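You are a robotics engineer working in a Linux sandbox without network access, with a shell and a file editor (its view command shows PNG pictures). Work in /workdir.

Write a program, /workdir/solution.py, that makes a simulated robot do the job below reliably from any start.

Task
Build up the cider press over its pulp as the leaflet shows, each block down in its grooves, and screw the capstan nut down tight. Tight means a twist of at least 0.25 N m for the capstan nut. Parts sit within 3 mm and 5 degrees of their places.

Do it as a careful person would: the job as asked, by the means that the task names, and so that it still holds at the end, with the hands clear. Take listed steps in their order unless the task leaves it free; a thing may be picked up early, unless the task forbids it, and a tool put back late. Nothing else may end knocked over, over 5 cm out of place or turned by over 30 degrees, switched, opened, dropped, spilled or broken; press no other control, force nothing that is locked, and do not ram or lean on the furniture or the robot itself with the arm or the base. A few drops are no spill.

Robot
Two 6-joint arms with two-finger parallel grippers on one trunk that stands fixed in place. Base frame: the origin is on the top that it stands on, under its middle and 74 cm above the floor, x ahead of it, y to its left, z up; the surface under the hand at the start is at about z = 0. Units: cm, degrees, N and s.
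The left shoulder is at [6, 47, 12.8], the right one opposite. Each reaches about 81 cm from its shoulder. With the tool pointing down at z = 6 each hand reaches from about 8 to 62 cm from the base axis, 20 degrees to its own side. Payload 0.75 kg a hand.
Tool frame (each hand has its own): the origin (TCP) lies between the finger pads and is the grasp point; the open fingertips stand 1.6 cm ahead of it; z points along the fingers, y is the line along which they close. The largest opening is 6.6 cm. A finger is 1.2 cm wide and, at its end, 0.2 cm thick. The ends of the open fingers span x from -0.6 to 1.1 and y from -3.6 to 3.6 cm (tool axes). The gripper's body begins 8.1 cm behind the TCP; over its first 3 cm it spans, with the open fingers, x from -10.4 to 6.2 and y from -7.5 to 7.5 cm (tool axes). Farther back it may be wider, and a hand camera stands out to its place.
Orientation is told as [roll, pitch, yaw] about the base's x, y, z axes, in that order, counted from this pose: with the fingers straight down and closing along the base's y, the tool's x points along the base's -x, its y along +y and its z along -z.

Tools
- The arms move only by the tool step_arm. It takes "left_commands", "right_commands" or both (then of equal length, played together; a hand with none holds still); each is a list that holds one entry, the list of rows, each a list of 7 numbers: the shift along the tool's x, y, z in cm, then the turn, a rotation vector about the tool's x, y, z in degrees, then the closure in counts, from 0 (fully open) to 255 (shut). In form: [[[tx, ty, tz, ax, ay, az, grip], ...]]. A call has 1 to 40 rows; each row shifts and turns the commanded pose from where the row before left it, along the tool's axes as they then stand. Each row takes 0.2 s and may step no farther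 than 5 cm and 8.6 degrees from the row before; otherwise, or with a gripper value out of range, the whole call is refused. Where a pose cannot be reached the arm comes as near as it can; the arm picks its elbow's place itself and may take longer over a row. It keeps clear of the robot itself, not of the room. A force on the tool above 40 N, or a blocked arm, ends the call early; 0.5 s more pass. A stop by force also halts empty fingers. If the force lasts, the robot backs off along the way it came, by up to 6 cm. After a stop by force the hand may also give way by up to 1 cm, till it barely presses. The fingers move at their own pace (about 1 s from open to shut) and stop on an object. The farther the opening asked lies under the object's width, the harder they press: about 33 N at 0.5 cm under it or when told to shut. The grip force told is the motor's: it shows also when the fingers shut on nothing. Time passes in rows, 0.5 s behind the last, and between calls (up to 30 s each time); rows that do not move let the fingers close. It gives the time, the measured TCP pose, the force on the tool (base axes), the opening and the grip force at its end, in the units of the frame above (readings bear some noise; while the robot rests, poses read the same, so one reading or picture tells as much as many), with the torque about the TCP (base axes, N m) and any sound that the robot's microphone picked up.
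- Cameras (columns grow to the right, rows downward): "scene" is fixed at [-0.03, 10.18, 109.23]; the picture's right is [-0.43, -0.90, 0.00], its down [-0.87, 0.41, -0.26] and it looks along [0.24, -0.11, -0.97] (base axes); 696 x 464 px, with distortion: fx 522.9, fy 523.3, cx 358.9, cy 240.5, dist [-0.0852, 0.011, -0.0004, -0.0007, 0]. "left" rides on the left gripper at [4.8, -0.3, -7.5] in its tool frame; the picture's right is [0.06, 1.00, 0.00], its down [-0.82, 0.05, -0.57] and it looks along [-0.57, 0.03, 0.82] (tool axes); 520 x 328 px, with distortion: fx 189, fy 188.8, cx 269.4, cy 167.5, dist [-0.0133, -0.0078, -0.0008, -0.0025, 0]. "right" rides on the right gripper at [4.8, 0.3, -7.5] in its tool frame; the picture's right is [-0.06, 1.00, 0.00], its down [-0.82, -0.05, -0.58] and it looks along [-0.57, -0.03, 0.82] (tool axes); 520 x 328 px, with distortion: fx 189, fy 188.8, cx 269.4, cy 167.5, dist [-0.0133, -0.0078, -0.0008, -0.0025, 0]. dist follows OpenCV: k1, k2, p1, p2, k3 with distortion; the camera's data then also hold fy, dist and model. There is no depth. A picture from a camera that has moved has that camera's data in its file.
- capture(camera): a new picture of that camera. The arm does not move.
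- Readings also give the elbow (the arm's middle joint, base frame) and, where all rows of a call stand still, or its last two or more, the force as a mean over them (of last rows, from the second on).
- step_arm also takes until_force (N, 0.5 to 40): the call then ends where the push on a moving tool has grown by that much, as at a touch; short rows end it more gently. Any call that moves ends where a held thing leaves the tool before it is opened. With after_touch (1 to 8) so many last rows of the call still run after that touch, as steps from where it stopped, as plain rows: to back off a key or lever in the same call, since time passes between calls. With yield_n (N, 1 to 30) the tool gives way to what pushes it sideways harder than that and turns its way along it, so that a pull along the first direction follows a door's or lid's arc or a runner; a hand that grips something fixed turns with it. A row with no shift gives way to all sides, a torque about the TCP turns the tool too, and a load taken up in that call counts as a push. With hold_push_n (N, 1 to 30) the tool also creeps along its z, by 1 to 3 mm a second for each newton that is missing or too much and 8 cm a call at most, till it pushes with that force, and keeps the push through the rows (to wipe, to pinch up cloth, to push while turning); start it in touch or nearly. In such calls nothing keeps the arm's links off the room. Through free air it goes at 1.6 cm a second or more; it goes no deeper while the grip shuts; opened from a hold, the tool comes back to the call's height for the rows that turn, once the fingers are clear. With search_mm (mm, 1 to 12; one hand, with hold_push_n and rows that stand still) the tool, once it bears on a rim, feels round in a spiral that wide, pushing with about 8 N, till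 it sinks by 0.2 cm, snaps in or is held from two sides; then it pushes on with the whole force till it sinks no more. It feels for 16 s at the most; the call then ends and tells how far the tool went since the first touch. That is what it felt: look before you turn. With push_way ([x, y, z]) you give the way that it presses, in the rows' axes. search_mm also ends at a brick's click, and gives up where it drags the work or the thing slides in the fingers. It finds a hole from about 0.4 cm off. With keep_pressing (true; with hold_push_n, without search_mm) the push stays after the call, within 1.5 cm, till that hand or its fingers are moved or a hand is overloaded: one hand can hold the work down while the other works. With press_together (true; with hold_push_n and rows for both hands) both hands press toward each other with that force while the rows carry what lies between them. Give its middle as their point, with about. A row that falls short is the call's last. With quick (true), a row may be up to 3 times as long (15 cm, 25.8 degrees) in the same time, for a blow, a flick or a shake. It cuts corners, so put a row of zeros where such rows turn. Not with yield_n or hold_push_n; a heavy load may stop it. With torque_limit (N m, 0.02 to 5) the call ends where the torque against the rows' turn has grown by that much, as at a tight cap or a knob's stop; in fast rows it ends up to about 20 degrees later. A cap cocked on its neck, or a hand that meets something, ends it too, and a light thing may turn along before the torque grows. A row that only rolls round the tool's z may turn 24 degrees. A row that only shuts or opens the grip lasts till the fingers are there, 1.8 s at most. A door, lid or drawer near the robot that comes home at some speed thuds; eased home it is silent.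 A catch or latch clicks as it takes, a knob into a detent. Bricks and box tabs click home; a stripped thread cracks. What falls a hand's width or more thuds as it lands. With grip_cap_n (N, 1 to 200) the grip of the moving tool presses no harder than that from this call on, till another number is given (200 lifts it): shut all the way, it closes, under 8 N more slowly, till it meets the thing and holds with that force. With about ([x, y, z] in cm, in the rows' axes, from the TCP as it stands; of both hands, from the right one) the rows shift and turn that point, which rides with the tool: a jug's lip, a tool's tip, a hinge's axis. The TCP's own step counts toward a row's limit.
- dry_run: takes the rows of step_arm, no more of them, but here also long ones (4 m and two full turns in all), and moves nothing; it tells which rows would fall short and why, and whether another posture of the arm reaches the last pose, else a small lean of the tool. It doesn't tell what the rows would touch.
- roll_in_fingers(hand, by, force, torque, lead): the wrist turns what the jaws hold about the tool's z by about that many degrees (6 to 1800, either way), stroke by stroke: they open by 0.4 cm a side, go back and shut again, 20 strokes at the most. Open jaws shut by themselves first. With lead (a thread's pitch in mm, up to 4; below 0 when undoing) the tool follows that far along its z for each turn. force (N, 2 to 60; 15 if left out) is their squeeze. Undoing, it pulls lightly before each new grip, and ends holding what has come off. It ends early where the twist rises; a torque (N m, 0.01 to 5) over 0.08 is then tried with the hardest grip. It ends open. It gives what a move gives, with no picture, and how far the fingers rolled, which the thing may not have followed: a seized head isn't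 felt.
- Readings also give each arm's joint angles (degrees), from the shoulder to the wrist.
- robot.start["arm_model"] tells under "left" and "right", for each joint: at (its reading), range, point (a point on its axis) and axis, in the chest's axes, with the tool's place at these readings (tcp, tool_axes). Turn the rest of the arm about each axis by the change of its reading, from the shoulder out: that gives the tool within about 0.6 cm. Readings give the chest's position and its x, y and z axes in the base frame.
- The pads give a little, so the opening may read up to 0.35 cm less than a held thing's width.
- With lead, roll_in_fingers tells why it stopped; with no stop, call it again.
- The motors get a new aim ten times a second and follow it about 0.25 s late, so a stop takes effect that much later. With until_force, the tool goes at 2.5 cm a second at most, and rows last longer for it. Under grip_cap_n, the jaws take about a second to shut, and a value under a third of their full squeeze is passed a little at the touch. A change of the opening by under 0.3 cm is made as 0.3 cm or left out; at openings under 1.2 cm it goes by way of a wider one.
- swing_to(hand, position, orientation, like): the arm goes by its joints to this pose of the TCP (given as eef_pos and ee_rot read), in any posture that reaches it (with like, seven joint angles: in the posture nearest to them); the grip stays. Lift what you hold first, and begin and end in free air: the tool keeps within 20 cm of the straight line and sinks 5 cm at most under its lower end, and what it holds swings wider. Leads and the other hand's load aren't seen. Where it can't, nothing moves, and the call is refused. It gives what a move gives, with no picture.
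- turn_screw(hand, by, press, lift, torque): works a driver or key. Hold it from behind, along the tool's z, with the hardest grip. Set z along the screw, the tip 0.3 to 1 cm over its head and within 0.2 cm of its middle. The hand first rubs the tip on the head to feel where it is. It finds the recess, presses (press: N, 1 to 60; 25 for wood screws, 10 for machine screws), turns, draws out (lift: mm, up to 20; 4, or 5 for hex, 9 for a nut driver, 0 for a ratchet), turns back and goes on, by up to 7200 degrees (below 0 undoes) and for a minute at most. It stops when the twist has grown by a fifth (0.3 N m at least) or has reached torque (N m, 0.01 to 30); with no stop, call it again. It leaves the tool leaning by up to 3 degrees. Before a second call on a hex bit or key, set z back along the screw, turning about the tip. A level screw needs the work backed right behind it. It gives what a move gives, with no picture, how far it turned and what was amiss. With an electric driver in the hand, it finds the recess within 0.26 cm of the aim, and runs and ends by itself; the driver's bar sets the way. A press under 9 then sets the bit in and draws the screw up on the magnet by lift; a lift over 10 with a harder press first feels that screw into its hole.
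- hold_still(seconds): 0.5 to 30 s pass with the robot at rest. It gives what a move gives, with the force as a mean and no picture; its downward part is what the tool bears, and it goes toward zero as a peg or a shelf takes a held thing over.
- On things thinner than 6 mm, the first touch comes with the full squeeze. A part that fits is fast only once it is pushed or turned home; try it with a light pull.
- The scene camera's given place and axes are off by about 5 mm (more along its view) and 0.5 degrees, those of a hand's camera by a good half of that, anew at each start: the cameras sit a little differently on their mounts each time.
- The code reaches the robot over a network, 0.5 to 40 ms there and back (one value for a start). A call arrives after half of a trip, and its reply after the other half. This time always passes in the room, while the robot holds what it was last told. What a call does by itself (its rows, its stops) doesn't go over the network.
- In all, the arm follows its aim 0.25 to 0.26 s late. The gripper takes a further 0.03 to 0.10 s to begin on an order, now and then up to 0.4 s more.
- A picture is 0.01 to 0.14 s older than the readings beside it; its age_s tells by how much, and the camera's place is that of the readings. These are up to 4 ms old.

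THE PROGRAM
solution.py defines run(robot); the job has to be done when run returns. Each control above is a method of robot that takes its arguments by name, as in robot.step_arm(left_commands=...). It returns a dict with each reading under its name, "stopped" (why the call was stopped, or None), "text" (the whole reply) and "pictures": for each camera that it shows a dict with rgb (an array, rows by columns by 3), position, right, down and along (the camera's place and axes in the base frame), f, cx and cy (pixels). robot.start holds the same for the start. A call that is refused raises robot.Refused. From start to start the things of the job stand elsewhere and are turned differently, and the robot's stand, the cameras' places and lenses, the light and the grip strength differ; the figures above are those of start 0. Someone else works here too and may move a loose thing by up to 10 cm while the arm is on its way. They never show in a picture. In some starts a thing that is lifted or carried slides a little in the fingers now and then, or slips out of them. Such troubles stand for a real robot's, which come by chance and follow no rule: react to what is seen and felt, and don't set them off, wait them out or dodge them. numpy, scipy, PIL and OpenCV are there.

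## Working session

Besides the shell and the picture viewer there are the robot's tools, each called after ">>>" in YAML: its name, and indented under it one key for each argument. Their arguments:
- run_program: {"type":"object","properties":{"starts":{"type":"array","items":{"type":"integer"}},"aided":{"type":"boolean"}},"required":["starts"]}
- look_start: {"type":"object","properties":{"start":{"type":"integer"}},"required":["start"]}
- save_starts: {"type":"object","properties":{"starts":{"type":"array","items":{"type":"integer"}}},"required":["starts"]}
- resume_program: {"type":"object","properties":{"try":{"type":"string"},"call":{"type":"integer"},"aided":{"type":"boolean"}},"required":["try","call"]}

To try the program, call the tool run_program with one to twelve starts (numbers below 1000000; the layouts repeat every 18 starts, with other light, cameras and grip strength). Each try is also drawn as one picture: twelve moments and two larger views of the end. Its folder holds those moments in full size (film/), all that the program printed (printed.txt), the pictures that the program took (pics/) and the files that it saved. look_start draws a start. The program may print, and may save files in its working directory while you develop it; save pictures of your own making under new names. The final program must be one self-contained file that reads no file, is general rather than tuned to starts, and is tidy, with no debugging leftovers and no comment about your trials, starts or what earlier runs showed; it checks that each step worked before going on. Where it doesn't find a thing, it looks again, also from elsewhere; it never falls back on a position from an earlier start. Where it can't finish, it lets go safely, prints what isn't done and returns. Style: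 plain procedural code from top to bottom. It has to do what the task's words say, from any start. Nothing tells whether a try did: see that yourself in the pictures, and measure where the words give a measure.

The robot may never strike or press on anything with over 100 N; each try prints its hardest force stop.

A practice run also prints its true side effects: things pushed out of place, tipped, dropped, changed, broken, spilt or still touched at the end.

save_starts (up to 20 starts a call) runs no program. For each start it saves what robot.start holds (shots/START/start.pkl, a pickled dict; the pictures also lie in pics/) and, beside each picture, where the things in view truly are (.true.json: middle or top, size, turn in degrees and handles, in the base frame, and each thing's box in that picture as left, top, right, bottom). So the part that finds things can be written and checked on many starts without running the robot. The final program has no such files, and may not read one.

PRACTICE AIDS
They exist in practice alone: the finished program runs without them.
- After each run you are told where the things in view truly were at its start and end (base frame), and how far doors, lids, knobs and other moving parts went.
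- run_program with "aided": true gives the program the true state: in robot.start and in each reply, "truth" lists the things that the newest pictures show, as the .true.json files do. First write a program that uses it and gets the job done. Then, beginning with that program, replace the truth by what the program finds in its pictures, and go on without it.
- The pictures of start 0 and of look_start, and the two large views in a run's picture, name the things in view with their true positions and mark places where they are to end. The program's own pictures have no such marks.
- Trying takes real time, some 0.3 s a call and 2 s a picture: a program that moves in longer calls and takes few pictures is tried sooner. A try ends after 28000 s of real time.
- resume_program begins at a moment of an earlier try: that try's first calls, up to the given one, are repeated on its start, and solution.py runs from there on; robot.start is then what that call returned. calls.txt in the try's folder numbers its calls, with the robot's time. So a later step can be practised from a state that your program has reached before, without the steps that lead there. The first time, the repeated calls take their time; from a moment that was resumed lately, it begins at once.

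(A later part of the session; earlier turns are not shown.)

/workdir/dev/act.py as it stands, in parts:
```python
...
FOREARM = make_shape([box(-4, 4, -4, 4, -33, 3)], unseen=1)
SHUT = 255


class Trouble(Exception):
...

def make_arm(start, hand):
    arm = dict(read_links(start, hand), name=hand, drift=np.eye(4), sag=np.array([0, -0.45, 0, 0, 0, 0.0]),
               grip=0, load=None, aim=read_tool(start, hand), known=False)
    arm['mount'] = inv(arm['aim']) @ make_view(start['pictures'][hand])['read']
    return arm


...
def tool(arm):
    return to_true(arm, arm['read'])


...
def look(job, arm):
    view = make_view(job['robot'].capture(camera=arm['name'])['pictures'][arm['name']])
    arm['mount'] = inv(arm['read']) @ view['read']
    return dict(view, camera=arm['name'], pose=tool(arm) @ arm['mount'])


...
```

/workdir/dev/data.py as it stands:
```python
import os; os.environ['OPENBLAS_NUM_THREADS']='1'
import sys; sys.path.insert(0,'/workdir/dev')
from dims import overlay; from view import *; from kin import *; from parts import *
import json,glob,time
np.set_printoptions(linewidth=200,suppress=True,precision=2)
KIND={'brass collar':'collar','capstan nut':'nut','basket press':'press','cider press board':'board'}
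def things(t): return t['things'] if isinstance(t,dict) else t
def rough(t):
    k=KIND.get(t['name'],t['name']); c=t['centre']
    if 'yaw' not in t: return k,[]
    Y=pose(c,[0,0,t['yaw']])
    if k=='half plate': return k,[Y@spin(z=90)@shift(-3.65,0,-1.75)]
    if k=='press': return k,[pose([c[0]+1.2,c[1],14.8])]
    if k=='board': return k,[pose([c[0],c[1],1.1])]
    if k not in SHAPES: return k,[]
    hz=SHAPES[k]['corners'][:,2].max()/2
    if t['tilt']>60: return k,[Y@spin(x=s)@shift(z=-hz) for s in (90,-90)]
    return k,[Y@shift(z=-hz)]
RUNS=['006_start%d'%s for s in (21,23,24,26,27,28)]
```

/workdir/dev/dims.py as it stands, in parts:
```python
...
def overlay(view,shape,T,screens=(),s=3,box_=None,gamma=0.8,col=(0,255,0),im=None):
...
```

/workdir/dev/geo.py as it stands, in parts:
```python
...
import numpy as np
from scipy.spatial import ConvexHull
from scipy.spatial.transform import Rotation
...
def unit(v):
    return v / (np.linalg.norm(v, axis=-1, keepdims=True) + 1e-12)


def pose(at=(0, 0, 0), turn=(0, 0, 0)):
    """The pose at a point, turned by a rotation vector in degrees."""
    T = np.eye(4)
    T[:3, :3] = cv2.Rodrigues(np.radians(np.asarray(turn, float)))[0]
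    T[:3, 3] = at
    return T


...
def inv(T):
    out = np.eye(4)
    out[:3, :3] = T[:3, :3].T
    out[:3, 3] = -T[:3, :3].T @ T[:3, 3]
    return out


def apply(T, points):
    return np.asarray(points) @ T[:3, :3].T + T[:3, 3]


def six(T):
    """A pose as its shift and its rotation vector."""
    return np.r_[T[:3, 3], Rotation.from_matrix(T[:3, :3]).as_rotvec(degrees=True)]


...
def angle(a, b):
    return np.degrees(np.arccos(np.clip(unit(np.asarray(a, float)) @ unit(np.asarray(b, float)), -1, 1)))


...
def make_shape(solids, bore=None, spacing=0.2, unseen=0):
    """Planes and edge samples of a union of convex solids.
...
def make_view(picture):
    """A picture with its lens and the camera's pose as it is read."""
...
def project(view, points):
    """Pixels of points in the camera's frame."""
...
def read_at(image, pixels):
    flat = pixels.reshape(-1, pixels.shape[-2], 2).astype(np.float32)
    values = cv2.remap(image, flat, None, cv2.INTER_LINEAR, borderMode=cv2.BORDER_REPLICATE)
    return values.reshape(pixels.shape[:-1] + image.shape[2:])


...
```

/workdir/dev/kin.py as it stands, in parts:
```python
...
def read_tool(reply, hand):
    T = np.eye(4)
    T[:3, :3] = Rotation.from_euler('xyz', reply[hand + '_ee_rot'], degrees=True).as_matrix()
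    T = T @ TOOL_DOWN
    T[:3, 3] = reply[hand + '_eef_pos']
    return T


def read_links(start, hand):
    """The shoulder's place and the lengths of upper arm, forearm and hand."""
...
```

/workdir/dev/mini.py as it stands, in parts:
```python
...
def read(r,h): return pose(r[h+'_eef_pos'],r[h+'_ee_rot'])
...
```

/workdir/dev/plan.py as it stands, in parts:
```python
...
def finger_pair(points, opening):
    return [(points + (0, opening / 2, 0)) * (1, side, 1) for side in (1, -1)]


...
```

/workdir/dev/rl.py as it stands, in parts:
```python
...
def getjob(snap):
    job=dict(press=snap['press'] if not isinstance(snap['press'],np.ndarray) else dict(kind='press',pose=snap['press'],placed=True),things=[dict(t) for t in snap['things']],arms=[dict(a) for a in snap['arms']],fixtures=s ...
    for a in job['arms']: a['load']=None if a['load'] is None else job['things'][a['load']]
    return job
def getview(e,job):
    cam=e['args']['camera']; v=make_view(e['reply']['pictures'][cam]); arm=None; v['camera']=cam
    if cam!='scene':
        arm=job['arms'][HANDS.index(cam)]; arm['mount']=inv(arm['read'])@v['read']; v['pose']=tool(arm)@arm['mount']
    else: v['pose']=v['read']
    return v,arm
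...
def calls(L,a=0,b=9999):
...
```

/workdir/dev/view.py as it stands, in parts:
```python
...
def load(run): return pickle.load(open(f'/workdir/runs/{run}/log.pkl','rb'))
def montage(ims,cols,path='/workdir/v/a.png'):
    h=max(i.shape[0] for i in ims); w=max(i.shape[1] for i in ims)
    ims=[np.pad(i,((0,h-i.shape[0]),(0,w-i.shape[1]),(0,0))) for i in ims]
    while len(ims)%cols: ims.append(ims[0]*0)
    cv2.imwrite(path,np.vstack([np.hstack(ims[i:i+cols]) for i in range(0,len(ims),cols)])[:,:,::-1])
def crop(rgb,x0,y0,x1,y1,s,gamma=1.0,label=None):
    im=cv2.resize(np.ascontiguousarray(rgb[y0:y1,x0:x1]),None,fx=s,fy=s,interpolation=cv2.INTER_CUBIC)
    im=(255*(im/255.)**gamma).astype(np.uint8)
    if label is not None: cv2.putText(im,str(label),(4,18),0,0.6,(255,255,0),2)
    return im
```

>>> resume_program:
  try: "012_start4"
  call: 136
  aided: true

```text
start 4: the program ran to its end; ended at 256 s after 12 calls; force stops 0; side effects: none; picture: runs/014_start4/film.png
truly, at the start (base frame, cm): half plate middle [18.9, 22.5, 2.9], turned 8.0 degrees; half plate middle [39.2, 22.0, 2.9], turned -90.0 degrees; long block middle [25.2, -20.9, 2.4], turned 148.0 degrees; long block middle [43.0, -28.0, 2.4], turned -84.0 degrees; dark block middle [25.3, -27.2, 2.4], turned -6.0 degrees; dark block middle [43.4, -13.4, 2.4], turned -24.0 degrees; thrust bar middle [31.0, 35.0, 2.7], turned 0.0 degrees; brass collar middle [38.0, -30.5, 2.4], turned -90.0 degrees; capstan nut middle [26.4, -36.9, 2.3], turned -156.0 degrees; basket press middle [32.8, 0.5, 11.9], turned -90.0 degrees; cider press board middle [34.0, 0.5, 1.3], turned -90.0 degrees; cider press leaflet middle [63.2, -2.0, 13.3], turned -97.0 degrees
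truly, at the end (base frame, cm): half plate middle [37.8, 0.4, 15.5], turned -90.0 degrees; half plate middle [30.4, 0.3, 15.5], turned 90.0 degrees; long block middle [34.2, 3.6, 16.3], turned -179.0 degrees; long block middle [34.5, -3.0, 16.3], turned 0.0 degrees; dark block middle [37.6, 0.6, 18.3], turned -88.0 degrees; dark block middle [43.4, -13.4, 2.4], turned -24.0 degrees; brass collar middle [38.0, -30.5, 2.4], turned -90.0 degrees; capstan nut middle [26.4, -36.9, 2.3], turned -156.0 degrees; basket press middle [32.8, 0.5, 11.9], turned -90.0 degrees; cider press board middle [34.0, 0.5, 1.3], turned -90.0 degrees; cider press leaflet middle [63.2, -2.0, 13.3], turned -97.0 degrees
255 {} 249.1 [37.3, -2.37, 19.52] 1.89 27.6 [-10.6, -11.4, -1.3]
   [('l', 34.0, 3.6), ('l', 34.1, -2.9), ('d', 37.3, 0.6)]
255 {'grip_cap_n': 12} 250.3 [37.3, -2.34, 19.52] 1.93 12.2 [-10.7, -11.3, -2.5]
   [('l', 34.0, 3.6), ('l', 34.1, -2.9), ('d', 37.3, 0.6)]
255 {'grip_cap_n': 3} 251.6 [37.29, -2.31, 19.52] 1.97 3.9 [-4.0, -4.3, 3.4]
   [('l', 34.0, 3.7), ('l', 34.1, -2.9), ('d', 37.3, 0.6)]
168 {} 253.3 [37.26, -2.26, 19.53] 2.27 0.0 [-3.0, -2.8, -1.5]
   [('l', 34.1, 3.6), ('l', 34.3, -3.0), ('d', 37.4, 0.6)]
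150 {} 254.0 [37.26, -2.17, 19.4] 2.77 0.2 [7.2, 9.3, 3.0]
   [('l', 34.2, 3.6), ('l', 34.5, -3.0), ('d', 37.6, 0.6)]
128 {} 255.6 [37.31, -2.12, 19.41] 3.27 0.1 [5.5, 6.6, 4.2]
   [('l', 34.2, 3.6), ('l', 34.5, -3.0), ('d', 37.6, 0.6)]
```

```bash
cd /workdir/dev; export OPENBLAS_NUM_THREADS=1; python3 -c "
from rl import *
L=load('012_start4')
ims=[]
for n in (135,136):
    e=L[n-1]; j=getjob(L[136]['job']) ; j=getjob(e['job']); v,arm=getview(e,j)
    R=j['arms'][1]
    c=project(v,apply(inv(v['pose']),(tool(R)@PINCH)[:3,3])).astype(int); b=(max(0,c[0]-80),max(0,c[1]-70),c[0]+80,c[1]+60)
    im=crop(v['rgb'].astype(np.uint8),*b,5,0.7); 
    g=make_shape(finger_pair(FINGER,R['opening']+0.1))
    im=overlay(v,g,inv(v['pose'])@tool(R),s=5,box_=b,im=im)
    ims.append(im)
    print(apply(tool(R),FINGER[:8]+[0,1,0]).round(2)[[1,5]])
montage(ims,2)
"
```

```text
[[38.2  -1.83 18.02]
 [38.2  -0.77 18.46]]
[[38.2  -1.83 18.02]
 [38.2  -0.77 18.46]]
```

View /workdir/v/a.png

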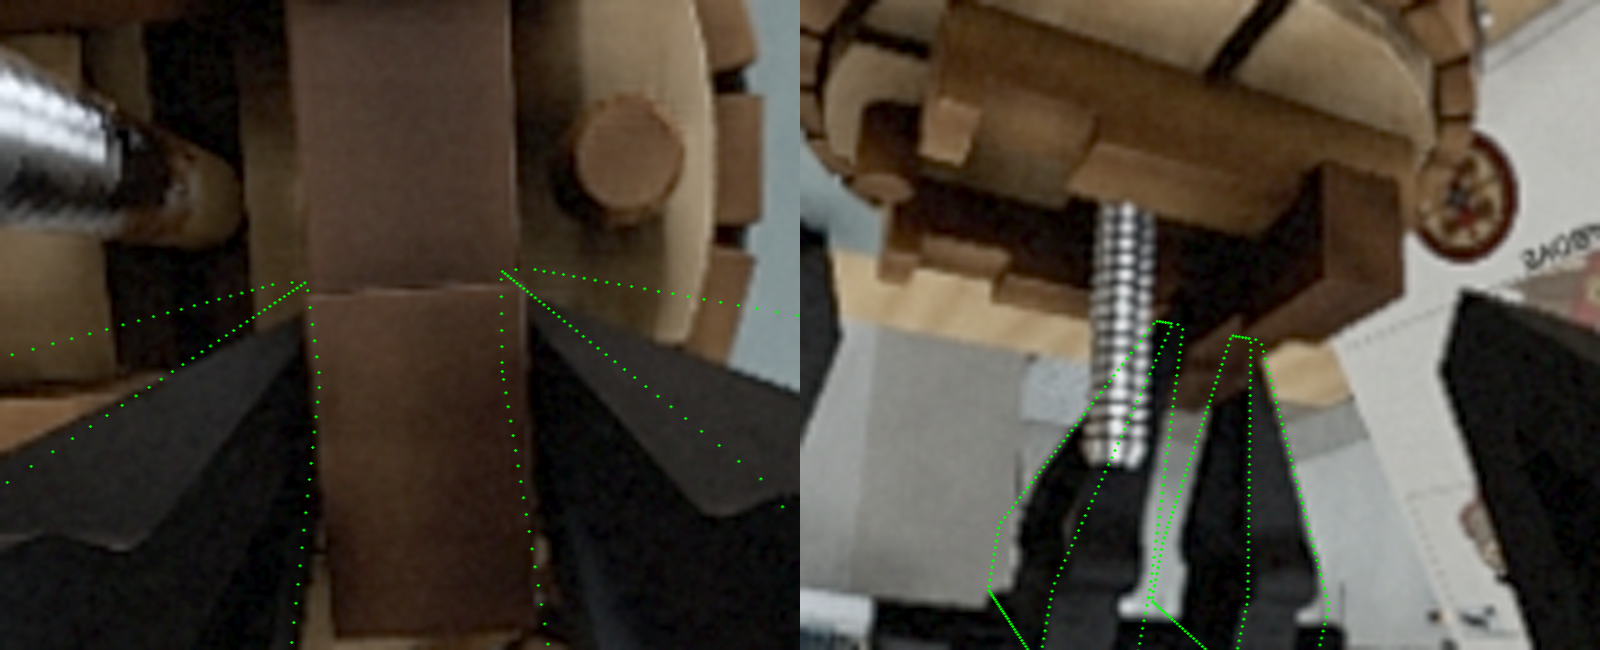

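```bash
cd /workdir/dev; export OPENBLAS_NUM_THREADS=1; ls ../runs/014_start4/pics | tail -14; python3 -c "
from rl import *
fs=sorted(glob.glob('../runs/014_start4/pics/*left.png'))[-6:]
ims=[]
for f in fs[2:]:
    im=cv2.imread(f)[:,:,::-1]
    ims.append(crop(im,255,70,365,175,7,0.5,f[-12:]))
montage(ims,2)
"
```

```text
162_left.json
162_left.png
164_left.json
164_left.png
166_left.json
166_left.png
168_left.json
168_left.png
170_left.json
170_left.png
172_left.json
172_left.png
174_left.json
174_left.png
```

View /workdir/v/a.png

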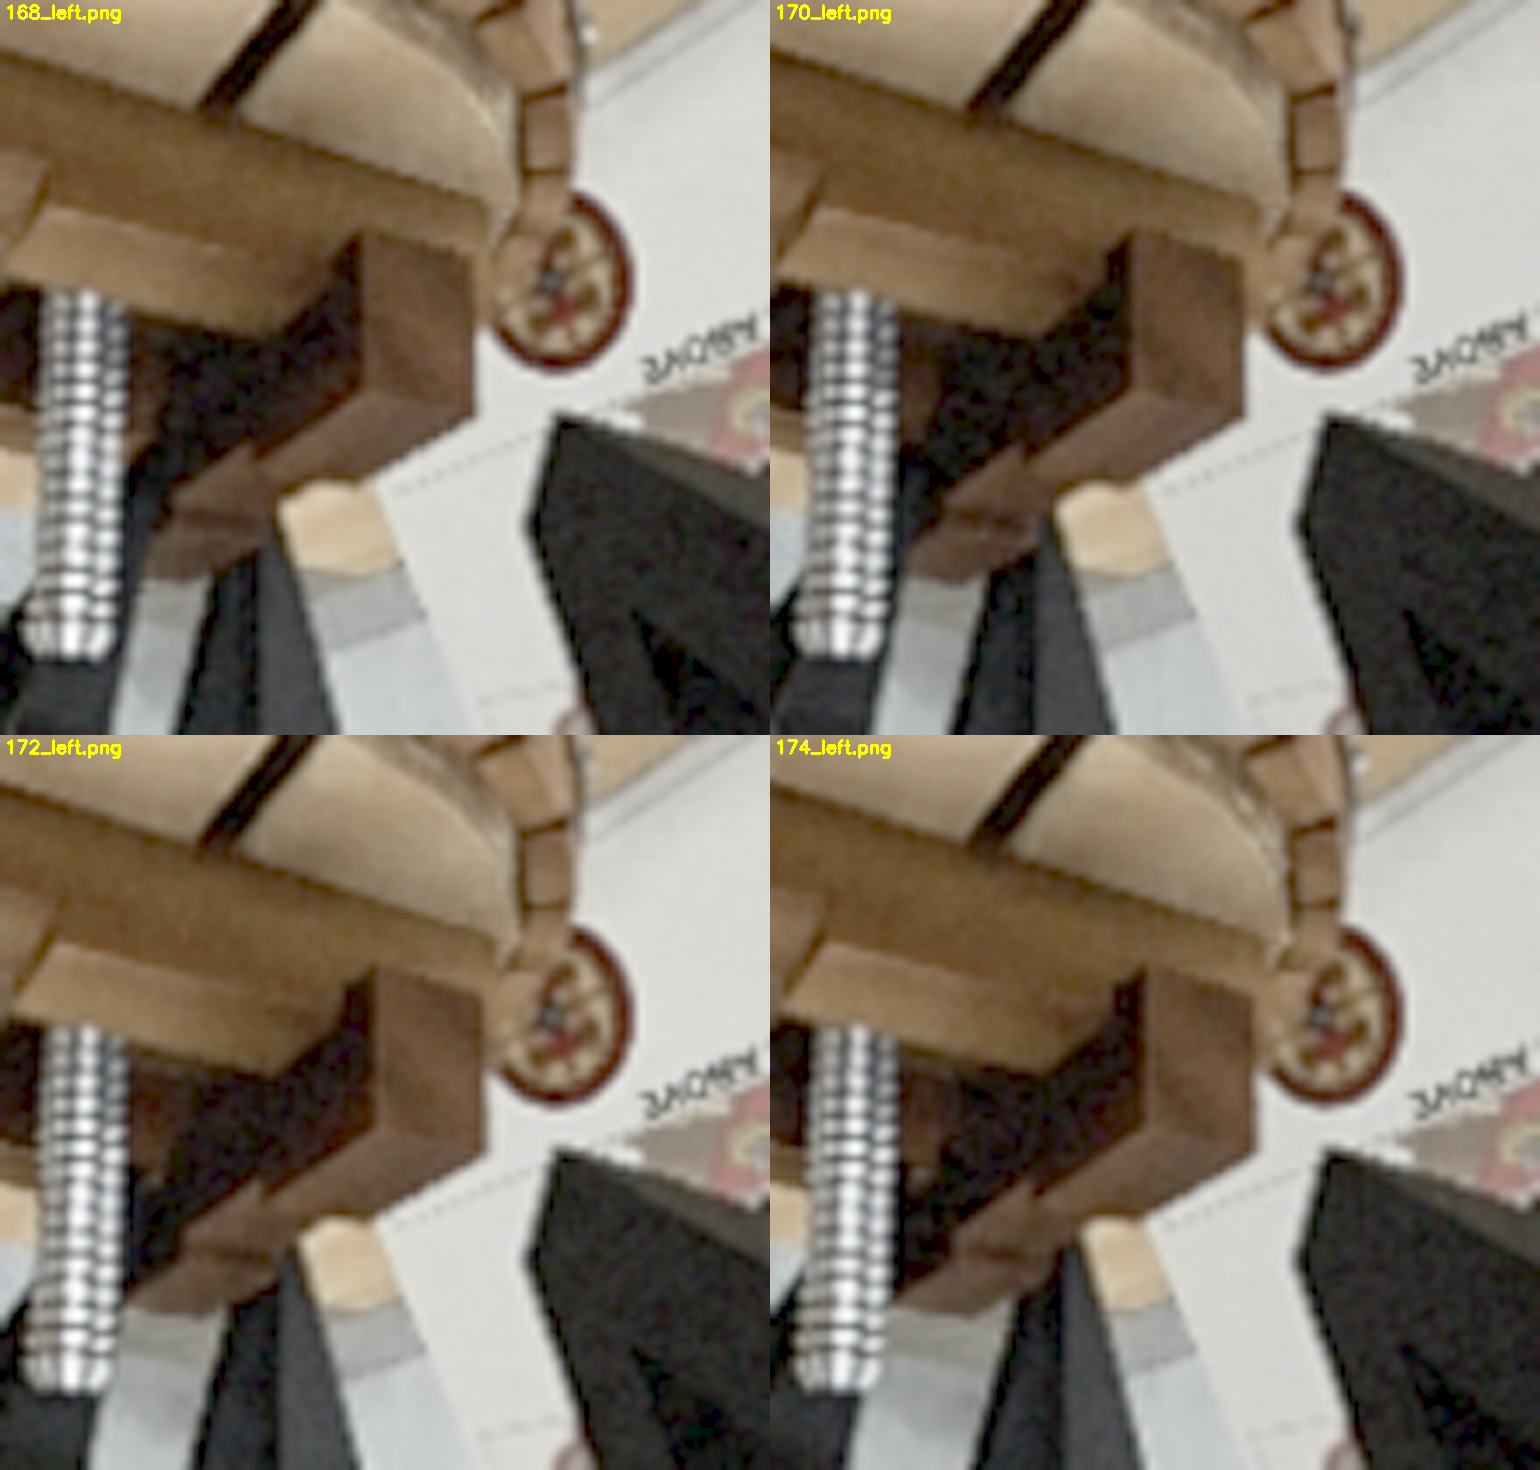

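```bash
cd /workdir/dev; export OPENBLAS_NUM_THREADS=1; python3 -c "
from rl import *
ims=[]
for n in (0,4,13,7):
  s=pickle.load(open(f'/workdir/shots/{n}/start.pkl','rb'))
  for h in HANDS[1:]:
    v=make_view(s['pictures'][h]); M=inv(v['read'])@read_tool(s,h)
    b=(130,135,400,250)
    im=crop(v['rgb'].astype(np.uint8),*b,3,0.55,f'{n}{h}')
    g=make_shape(finger_pair(FINGER,s[h+'_opening']))
    im=overlay(v,g,M,s=3,box_=b,im=im)
    ims.append(im)
montage(ims,2)
"
```

```text
(no output)
```

View /workdir/v/a.png

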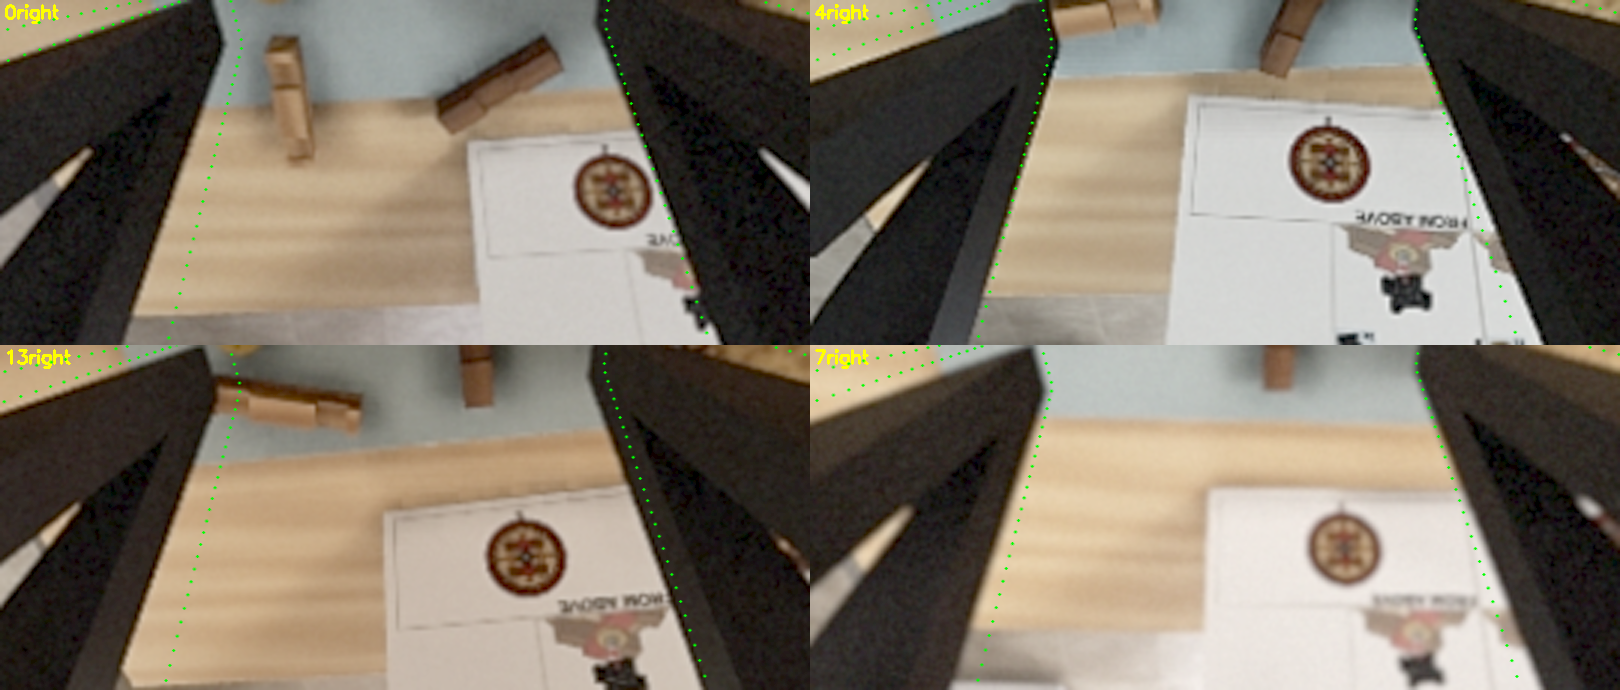

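```bash
cd /workdir/dev; export OPENBLAS_NUM_THREADS=1; cat > t22.py <<'EOF'
from rl import *
from scipy.optimize import least_squares
D=[]
for n in range(18):
  s=pickle.load(open(f'/workdir/shots/{n}/start.pkl','rb'))
  for h in HANDS:
    v=make_view(s['pictures'][h]); D.append((n,h,v,inv(v['read'])@read_tool(s,h),s[h+'_opening']))
# polyline corners per finger: back-inner, tip-inner(-x), tip(+x) inner, tip(+x) outer, back-outer
def corners(p): return np.array([[p[0],p[7],-3.0],[p[1],0,p[5]],[p[2],0,p[5]],[p[2],p[6],p[5]],[p[3],p[4],-3.0]])
def samples(p,op):
    c=corners(p)+[0,op/2,0]; P=[];A=[]
    for side in (1,-1):
        for a,b,n in ((0,1,30),(1,2,8),(3,4,30)):
            t=np.linspace(.15,.85,n) if n<10 else np.linspace(.05,.95,n)
            P.append((c[a]+np.outer(t,c[b]-c[a]))*[1,side,1]); A.append(np.tile(unit(c[b]-c[a])*[1,side,1],(n,1)))
    return np.vstack(P),np.vstack(A)
def proj(v,T,P,A):
    px=project(v,apply(T,P)); t=unit(project(v,apply(T,P+.02*A))-px); return px,np.c_[-t[:,1],t[:,0]]
SIG=np.array([.25,.25,.3,.3,.3,.3])
p=np.array([-2.0,-.15,.9,1.9,2.3,1.6,.25,0.0]); E=np.zeros((len(D),6))
sgn=np.r_[np.ones(68),-np.ones(68)]
def meas(v,px,nr,span):
    st=np.arange(-span,span+.01,.25); line=px[:,None]+st[None,:,None]*nr[:,None]
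    g=read_at(np.log(cv2.GaussianBlur(v['rgb'].mean(2),(0,0),.7)+25),line); gl=read_at(cv2.GaussianBlur(v['rgb'].mean(2),(0,0),.7),line)
    d=np.gradient(gl if span<4 else g,axis=1)*sgn[:,None]*POL
    k=d.argmax(1); return px+st[k][:,None]*nr
POL=1
def res(x,i,M,p):
    n,h,v,T,op=D[i]; px,nr=proj(v,pose(x[:3],x[3:])@T,*samples(p,op)); return np.sum((M-px)*nr,1)
def robust(r): return r/np.sqrt(1+(r/1.0)**2)**.8
for it,span in enumerate((14,8,3,3)):
    Ms=[]
    for i,(n,h,v,T,op) in enumerate(D):
        px,nr=proj(v,pose(E[i,:3],E[i,3:])@T,*samples(p,op))
        if it==0 and i==0:
            a=read_at(v['rgb'].mean(2),(px+12*nr*sgn[:,None])[None]).mean(); b=read_at(v['rgb'].mean(2),(px-12*nr*sgn[:,None])[None]).mean(); POL=1 if a>b else -1
        Ms.append(meas(v,px,nr,span))
    def F(z):
        q=np.r_[z[:5],1.6,z[5:7]]; X=z[7:].reshape(-1,6)
        return np.concatenate([robust(res(X[i],i,Ms[i],q))/1.5 for i in range(len(D))]+[(X/SIG).ravel(),[(z[5]-.25)/.05,z[6]/.1]])
    import scipy.sparse as sp
    N=136; S=sp.lil_matrix((len(D)*N+len(D)*6+2,7+6*len(D))); S[:,:7]=1
    for i in range(len(D)): S[i*N:(i+1)*N,7+6*i:13+6*i]=1; S[len(D)*N+6*i:len(D)*N+6*i+6,7+6*i:13+6*i]=1
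    z=least_squares(F,np.r_[p[:5],p[6:],E.ravel()],jac_sparsity=S,max_nfev=25).x
    p=np.r_[z[:5],1.6,z[5:7]]; E=z[7:].reshape(-1,6)
    R=np.array([res(E[i],i,Ms[i],p) for i in range(len(D))])
    print(span,p.round(3),'mean',E.mean(0),'sd',E.std(0),'medres',np.median(abs(R)))
print(np.median(R,0).round(1))
for i in range(len(D)):
    if D[i][0] in (0,4,13,7): 
        T=D[i][3]; print(D[i][:2],E[i],'pinch moves',(inv(T)@pose(E[i,:3],E[i,3:])@T@PINCH-PINCH)[:3,3],np.median(abs(R[i])).round(2))
pickle.dump(E,open('mounts.pkl','wb'))
EOF
time python3 t22.py
```

```text
14 [-1.34 -0.06  0.85  1.87  1.89  1.6   0.26  0.24] mean [ 0.05  0.01 -0.02 -0.01  0.   -0.04] sd [0.16 0.15 0.28 0.1  0.08 0.18] medres 0.24850371750343686
8 [-1.29 -0.06  0.85  1.87  1.89  1.6   0.26  0.23] mean [ 0.05  0.01 -0.02 -0.01  0.   -0.04] sd [0.16 0.15 0.28 0.09 0.08 0.19] medres 0.21888434809394958
3 [-1.32 -0.1   0.86  1.87  1.88  1.6   0.25  0.22] mean [ 0.05 -0.02  0.04  0.    0.01 -0.04] sd [0.16 0.15 0.28 0.08 0.08 0.16] medres 0.2018356795570871
3 [-1.32 -0.1   0.86  1.85  1.95  1.6   0.25  0.23] mean [ 0.05 -0.02  0.05  0.    0.01 -0.04] sd [0.16 0.15 0.28 0.09 0.08 0.16] medres 0.21824183018822377
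[-0.  -0.   0.  -0.  -0.  -0.  -0.  -0.   0.   0.   0.  -0.   0.1 -0.  -0.   0.  -0.  -0.   0.1  0.1  0.  -0.  -0.  -0.  -0.   0.   0.  -0.  -0.  -0.  -0.  -0.  -0.1 -0.1 -0.  -0.  -0.1 -0.   0.2
 -0.  -0.  -0.  -0.1 -0.2 -0.  -0.   0.  -0.   0.  -0.  -0.  -0.  -0.1 -0.   0.   0.  -0.   0.1  0.1  0.   0.  -0.   0.1 -0.  -0.   0.  -0.1 -0.   0.  -0.   0.   0.   0.   0.   0.   0.  -0.   0.
 -0.  -0.  -0.  -0.   0.   0.   0.   0.   0.   0.   0.   0.  -0.  -0.  -0.   0.  -0.  -0.   0.   0.  -0.   0.  -0.   0.   0.1 -0.1 -0.  -0.  -0.1  0.   0.   0.  -0.  -0.  -0.   0.   0.   0.   0.
  0.   0.  -0.   0.   0.  -0.  -0.   0.1 -0.   0.  -0.  -0.   0.  -0.  -0.   0.  -0.   0.   0. ]
(0, 'left') [ 0.19  0.03 -0.04  0.09  0.08 -0.05] pinch moves [ 0.02  0.2  -0.05] 0.2
(0, 'right') [-0.21  0.08 -0.11 -0.06 -0.11 -0.09] pinch moves [ 0.   -0.23 -0.14] 0.22
(4, 'left') [ 0.12 -0.22  0.14  0.03 -0.02  0.05] pinch moves [0.11 0.11 0.24] 0.19
(4, 'right') [ 0.08  0.04  0.38 -0.15 -0.04 -0.18] pinch moves [-0.28  0.05  0.27] 0.23
(7, 'left') [ 0.26 -0.03  0.33  0.07  0.06 -0.07] pinch moves [-0.14  0.28  0.29] 0.26
(7, 'right') [-0.03  0.21 -0.06 -0.01 -0.07 -0.14] pinch moves [-0.14 -0.05 -0.17] 0.19
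(13, 'left') [ 0.47 -0.36  0.5   0.04  0.15 -0.04] pinch moves [0.05 0.49 0.62] 0.16
(13, 'right') [-0.3   0.25 -0.08 -0.03 -0.18  0.23] pinch moves [-0.14 -0.33 -0.21] 0.24
real	0m29.307s
user	0m28.045s
sys	0m0.877s
```

```bash
cd /workdir/dev; export OPENBLAS_NUM_THREADS=1; cat ../runs/012_start0/printed.txt | tail -12; python3 -c "
from rl import *
L=load('012_start0')
ims=[]
for e in L:
    if e['n']>215 and e['stack'][0]=='pick' and e['call']=='capture':
        j=getjob(L[e['n']]['job']); j0=getjob(e['job']); v,arm=getview(e,j0)
        t=[t for t in j['things'] if t['kind']=='collar'][0]
        tr=[x for x in things(e['reply']['truth']) if x['name']=='brass collar']
        print(e['n'],t['pose'][:3,3],angle(t['pose'][:3,2],UP),tr and tr[0]['centre'],(tool(arm)@PINCH)[:3,3],tool(arm)[:3,2],arm['drift'][:3,3])
        b=(170,60,370,220)
        ims.append(overlay(v,SHAPES['collar'],inv(v['pose'])@t['pose'],s=2,box_=b))
calls(L,218,240)
montage(ims[:6],3)
"
```

```text
159 t322 dark block -1 [-3.08  0.11  2.18] -88.2 0.3 true ([-3.1, 0.1, 2.2], -88.0, 0)
    thrust bar 1 0 beside 0.15 over 0.70
    thrust bar 1 1 beside 0.09 over -0.11
    thrust bar 3 0 beside 0.07 over 0.60
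    thrust bar 3 1 beside 0.13 over 0.61
    thrust bar 3 2 beside 0.07 over 0.14
191 t390 thrust bar 1 [ 0.11 -0.07  4.28] -179.0 1.3 true ([0.1, -0.1, 4.3], -179.0, 0)
the fingers shut to 0.0 cm on the collar
    collar 1 0 beside 0.18 over 0.55
    collar 1 1 beside 0.10 over 0.14
    collar 3 0 beside 0.13 over 0.07
245 t491 collar 1 [-0.08 -0.01  5.45] 90.2 4.0 true ([0.0, 0.1, 5.5], 82.0, 0)
231 [ 37.99 -30.57   2.84] 1.2333631941310041 [38.0, -30.5, 2.4] [ 38.55 -28.55   9.38] [-0.17 -0.46 -0.87] [-0.19  0.02  0.06]
233 [ 38.03 -30.59   2.85] 1.317532931577994 [38.0, -30.5, 2.4] [ 38.21 -29.87   5.52] [-0.18 -0.49 -0.85] [-0.19  0.02  0.06]Traceback (most recent call last):
  File "<string>", line 6, in <module>
    if e['n']>215 and e['stack'][0]=='pick' and e['call']=='capture':
                      ~~~~~~~~~~^^^
IndexError: list index out of range
```

View /workdir/v/a.png

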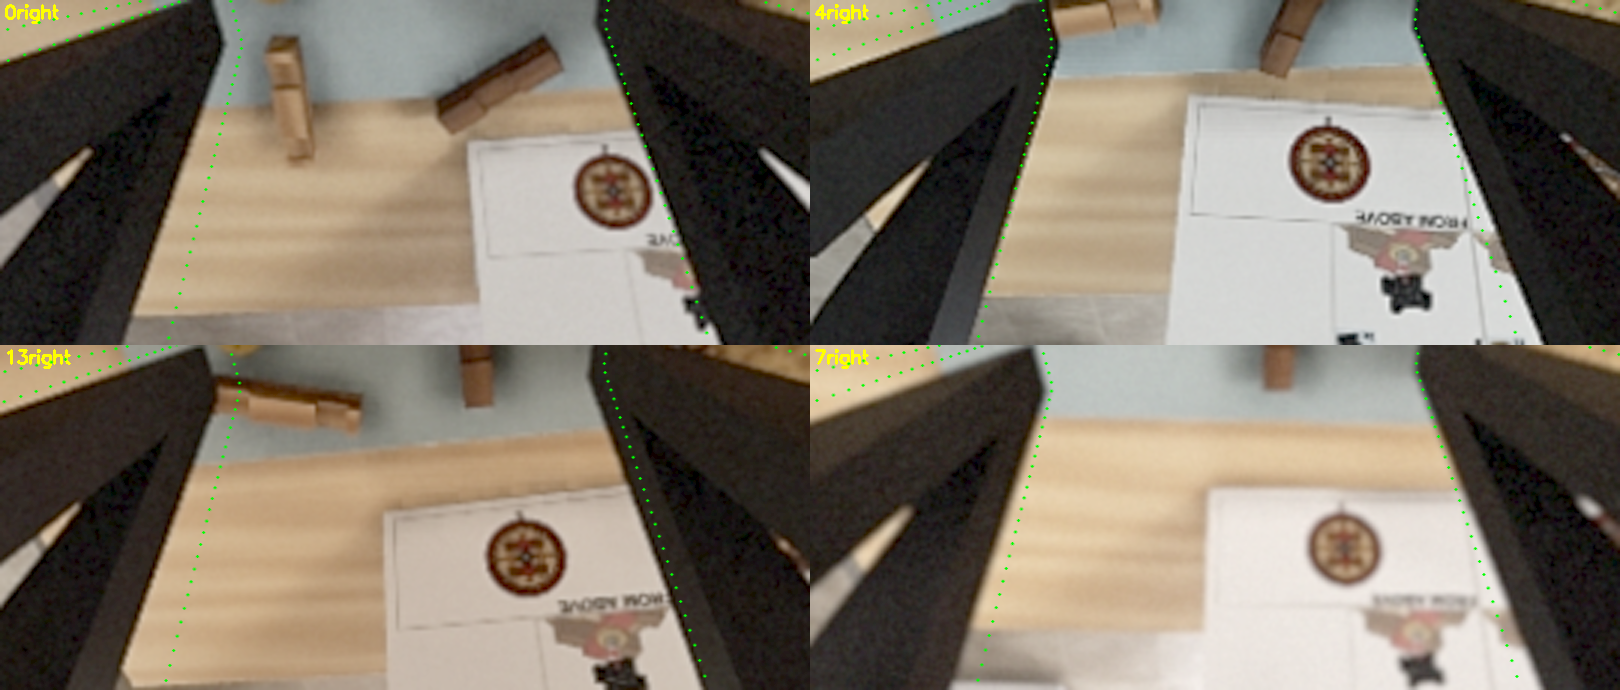

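```bash
cd /workdir/dev; export OPENBLAS_NUM_THREADS=1; python3 -c "
from rl import *
L=load('012_start0')
ims=[]
for e in L:
    if e['n']>215 and e['stack'][:1]==['pick'] and e['call']=='capture':
        j=getjob(L[e['n']]['job']); j0=getjob(e['job']); v,arm=getview(e,j0)
        t=[t for t in j['things'] if t['kind']=='collar'][0]
        print(e['n'],t['pose'][:3,3],angle(t['pose'][:3,2],UP),(tool(arm)@PINCH)[:3,3],tool(arm)[:3,2],arm['drift'][:3,3])
        c=project(v,(inv(v['pose'])@t['pose'])[:3,3]).astype(int); b=(c[0]-45,c[1]-40,c[0]+45,c[1]+40)
        ims.append(overlay(v,SHAPES['collar'],inv(v['pose'])@t['pose'],s=4,box_=b))
montage(ims[:4],4)
"
```

```text
231 [ 37.99 -30.57   2.84] 1.2333631941310041 [ 38.55 -28.55   9.38] [-0.17 -0.46 -0.87] [-0.19  0.02  0.06]
233 [ 38.03 -30.59   2.85] 1.317532931577994 [ 38.21 -29.87   5.52] [-0.18 -0.49 -0.85] [-0.19  0.02  0.06]
239 [ 37.99 -30.84   2.88] 1.501470076963848 [ 39.62 -30.46   9.18] [-0.51 -0.05 -0.86] [-0.19  0.02  0.06]
241 [ 38.03 -30.89   2.86] 1.6263052969687533 [ 38.85 -30.71   5.59] [-0.52 -0.06 -0.85] [-0.19  0.02  0.06]
245 [ 37.7  -30.95   7.85] 2.214020649544742 [ 37.82 -30.75   8.22] [-0.52 -0.07 -0.85] [-0.19  0.02  0.06]
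```

View /workdir/v/a.png

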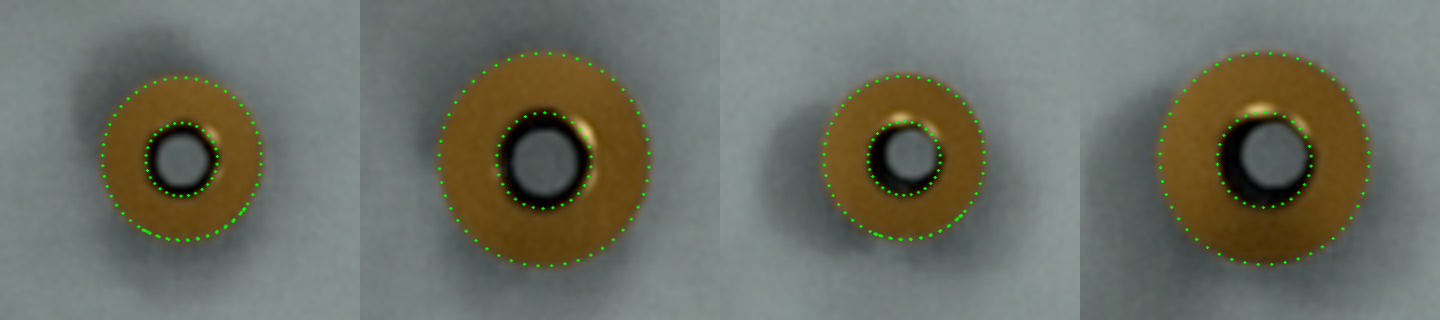

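```bash
cd /workdir/dev; export OPENBLAS_NUM_THREADS=1; python3 - <<'EOF'
import re
s=open('geo.py').read()
s=s.replace("from scipy.spatial import ConvexHull","from scipy.optimize import least_squares\nfrom scipy.spatial import ConvexHull")
open('geo.py','w').write(s)
s=open('act.py').read()
s=s.replace('''def make_arm(start, hand):
    arm = dict(read_links(start, hand), name=hand, drift=np.eye(4), sag=np.array([0, -0.45, 0, 0, 0, 0.0]),
               grip=0, load=None, aim=read_tool(start, hand), known=False)
    arm['mount'] = inv(arm['aim']) @ make_view(start['pictures'][hand])['read']
    return arm
''','''def camera_skew(view, read, opening):
    """How a hand's camera sits beside its given place, told by the outline of the dark fingers in its picture."""
    share = np.linspace(0.05, 0.95, 24)[:, None]
    lines = [np.array([a, b]) * (1, side, 1) + (0, side * opening / 2, 0) for side in (1, -1) for a, b in FINGER_OUTLINE]
    lines = [line[::1 if line[0, 1] > 0 else -1] for line in lines]
    points = apply(inv(view['read']) @ read, np.vstack([a + share * (b - a) for a, b in lines]))
    grey, move = cv2.GaussianBlur(view['rgb'].mean(axis=2), (0, 0), 0.7), np.zeros(6)
    for span in (16, 8, 3, 3):
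        pixels = project(view, apply(pose(move[:3], move[3:]), points))
        along = unit(np.gradient(pixels.reshape(len(lines), -1, 2), axis=1).reshape(-1, 2))
        outward, steps = np.c_[-along[:, 1], along[:, 0]], np.arange(-span, span + 0.1, 0.25)
        tone = read_at(grey if span < 4 else np.log(grey + 25), pixels[:, None] + steps[:, None] * outward[:, None])
        edges = pixels + steps[np.gradient(tone, axis=1).argmax(axis=1), None] * outward

        def misses(move):
            off = np.sum((edges - project(view, apply(pose(move[:3], move[3:]), points))) * outward, axis=1)
            return np.r_[off / (1 + off ** 2) ** 0.4 / 1.5, move / 0.28]
        move = least_squares(misses, move).x
    return inv(pose(move[:3], move[3:]))


def make_arm(start, hand):
    arm = dict(read_links(start, hand), name=hand, drift=np.eye(4), sag=np.array([0, -0.45, 0, 0, 0, 0.0]),
               grip=0, load=None, aim=read_tool(start, hand), known=False)
    view = make_view(start['pictures'][hand])
    arm['skew'] = camera_skew(view, arm['aim'], start[hand + '_opening'])
    arm['mount'] = inv(arm['aim']) @ view['read'] @ arm['skew']
    return arm
''')
s=s.replace("arm['mount'] = inv(arm['read']) @ view['read']\n","arm['mount'] = inv(arm['read']) @ view['read'] @ arm['skew']\n")
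s=s.replace("SHUT = 255\n","SHUT = 255\nFINGER_OUTLINE = [((-1.32, 0.23, -3), (-0.1, 0, 1.6)), ((0, 0, 1.6), (0.76, 0, 1.6)), ((0.86, 0.25, 1.6), (1.85, 1.95, -3))]\n")
open('act.py','w').write(s)
s=open('rl.py').read()
s=s.replace("arm['mount']=inv(arm['read'])@v['read'];","arm['mount']=inv(arm['read'])@v['read']@arm.get('skew',np.eye(4));")
open('rl.py','w').write(s)
EOF
cat > t23.py <<'EOF'
from rl import *
E=pickle.load(open('mounts.pkl','rb')); i=0; out=[]
for n in range(18):
  s=pickle.load(open(f'/workdir/shots/{n}/start.pkl','rb'))
  for h in HANDS:
    t0=time.time(); a=make_arm(s,h); out.append(six(inv(a['skew']))-E[i]); i+=1
print(np.abs(out).max(0),time.time()-t0)
EOF
python3 t23.py
```

```text
[0.72 0.79 1.13 0.24 0.22 0.77] 0.4124603271484375
```

```bash
cd /workdir/dev; export OPENBLAS_NUM_THREADS=1; sed -i 's/outward, steps = np.c_\[-along\[:, 1\], along\[:, 0\]\]/outward, steps = np.c_[along[:, 1], -along[:, 0]]/' act.py; python3 t23.py
```

```text
[0.01 0.02 0.03 0.08 0.07 0.09] 0.09910297393798828
```

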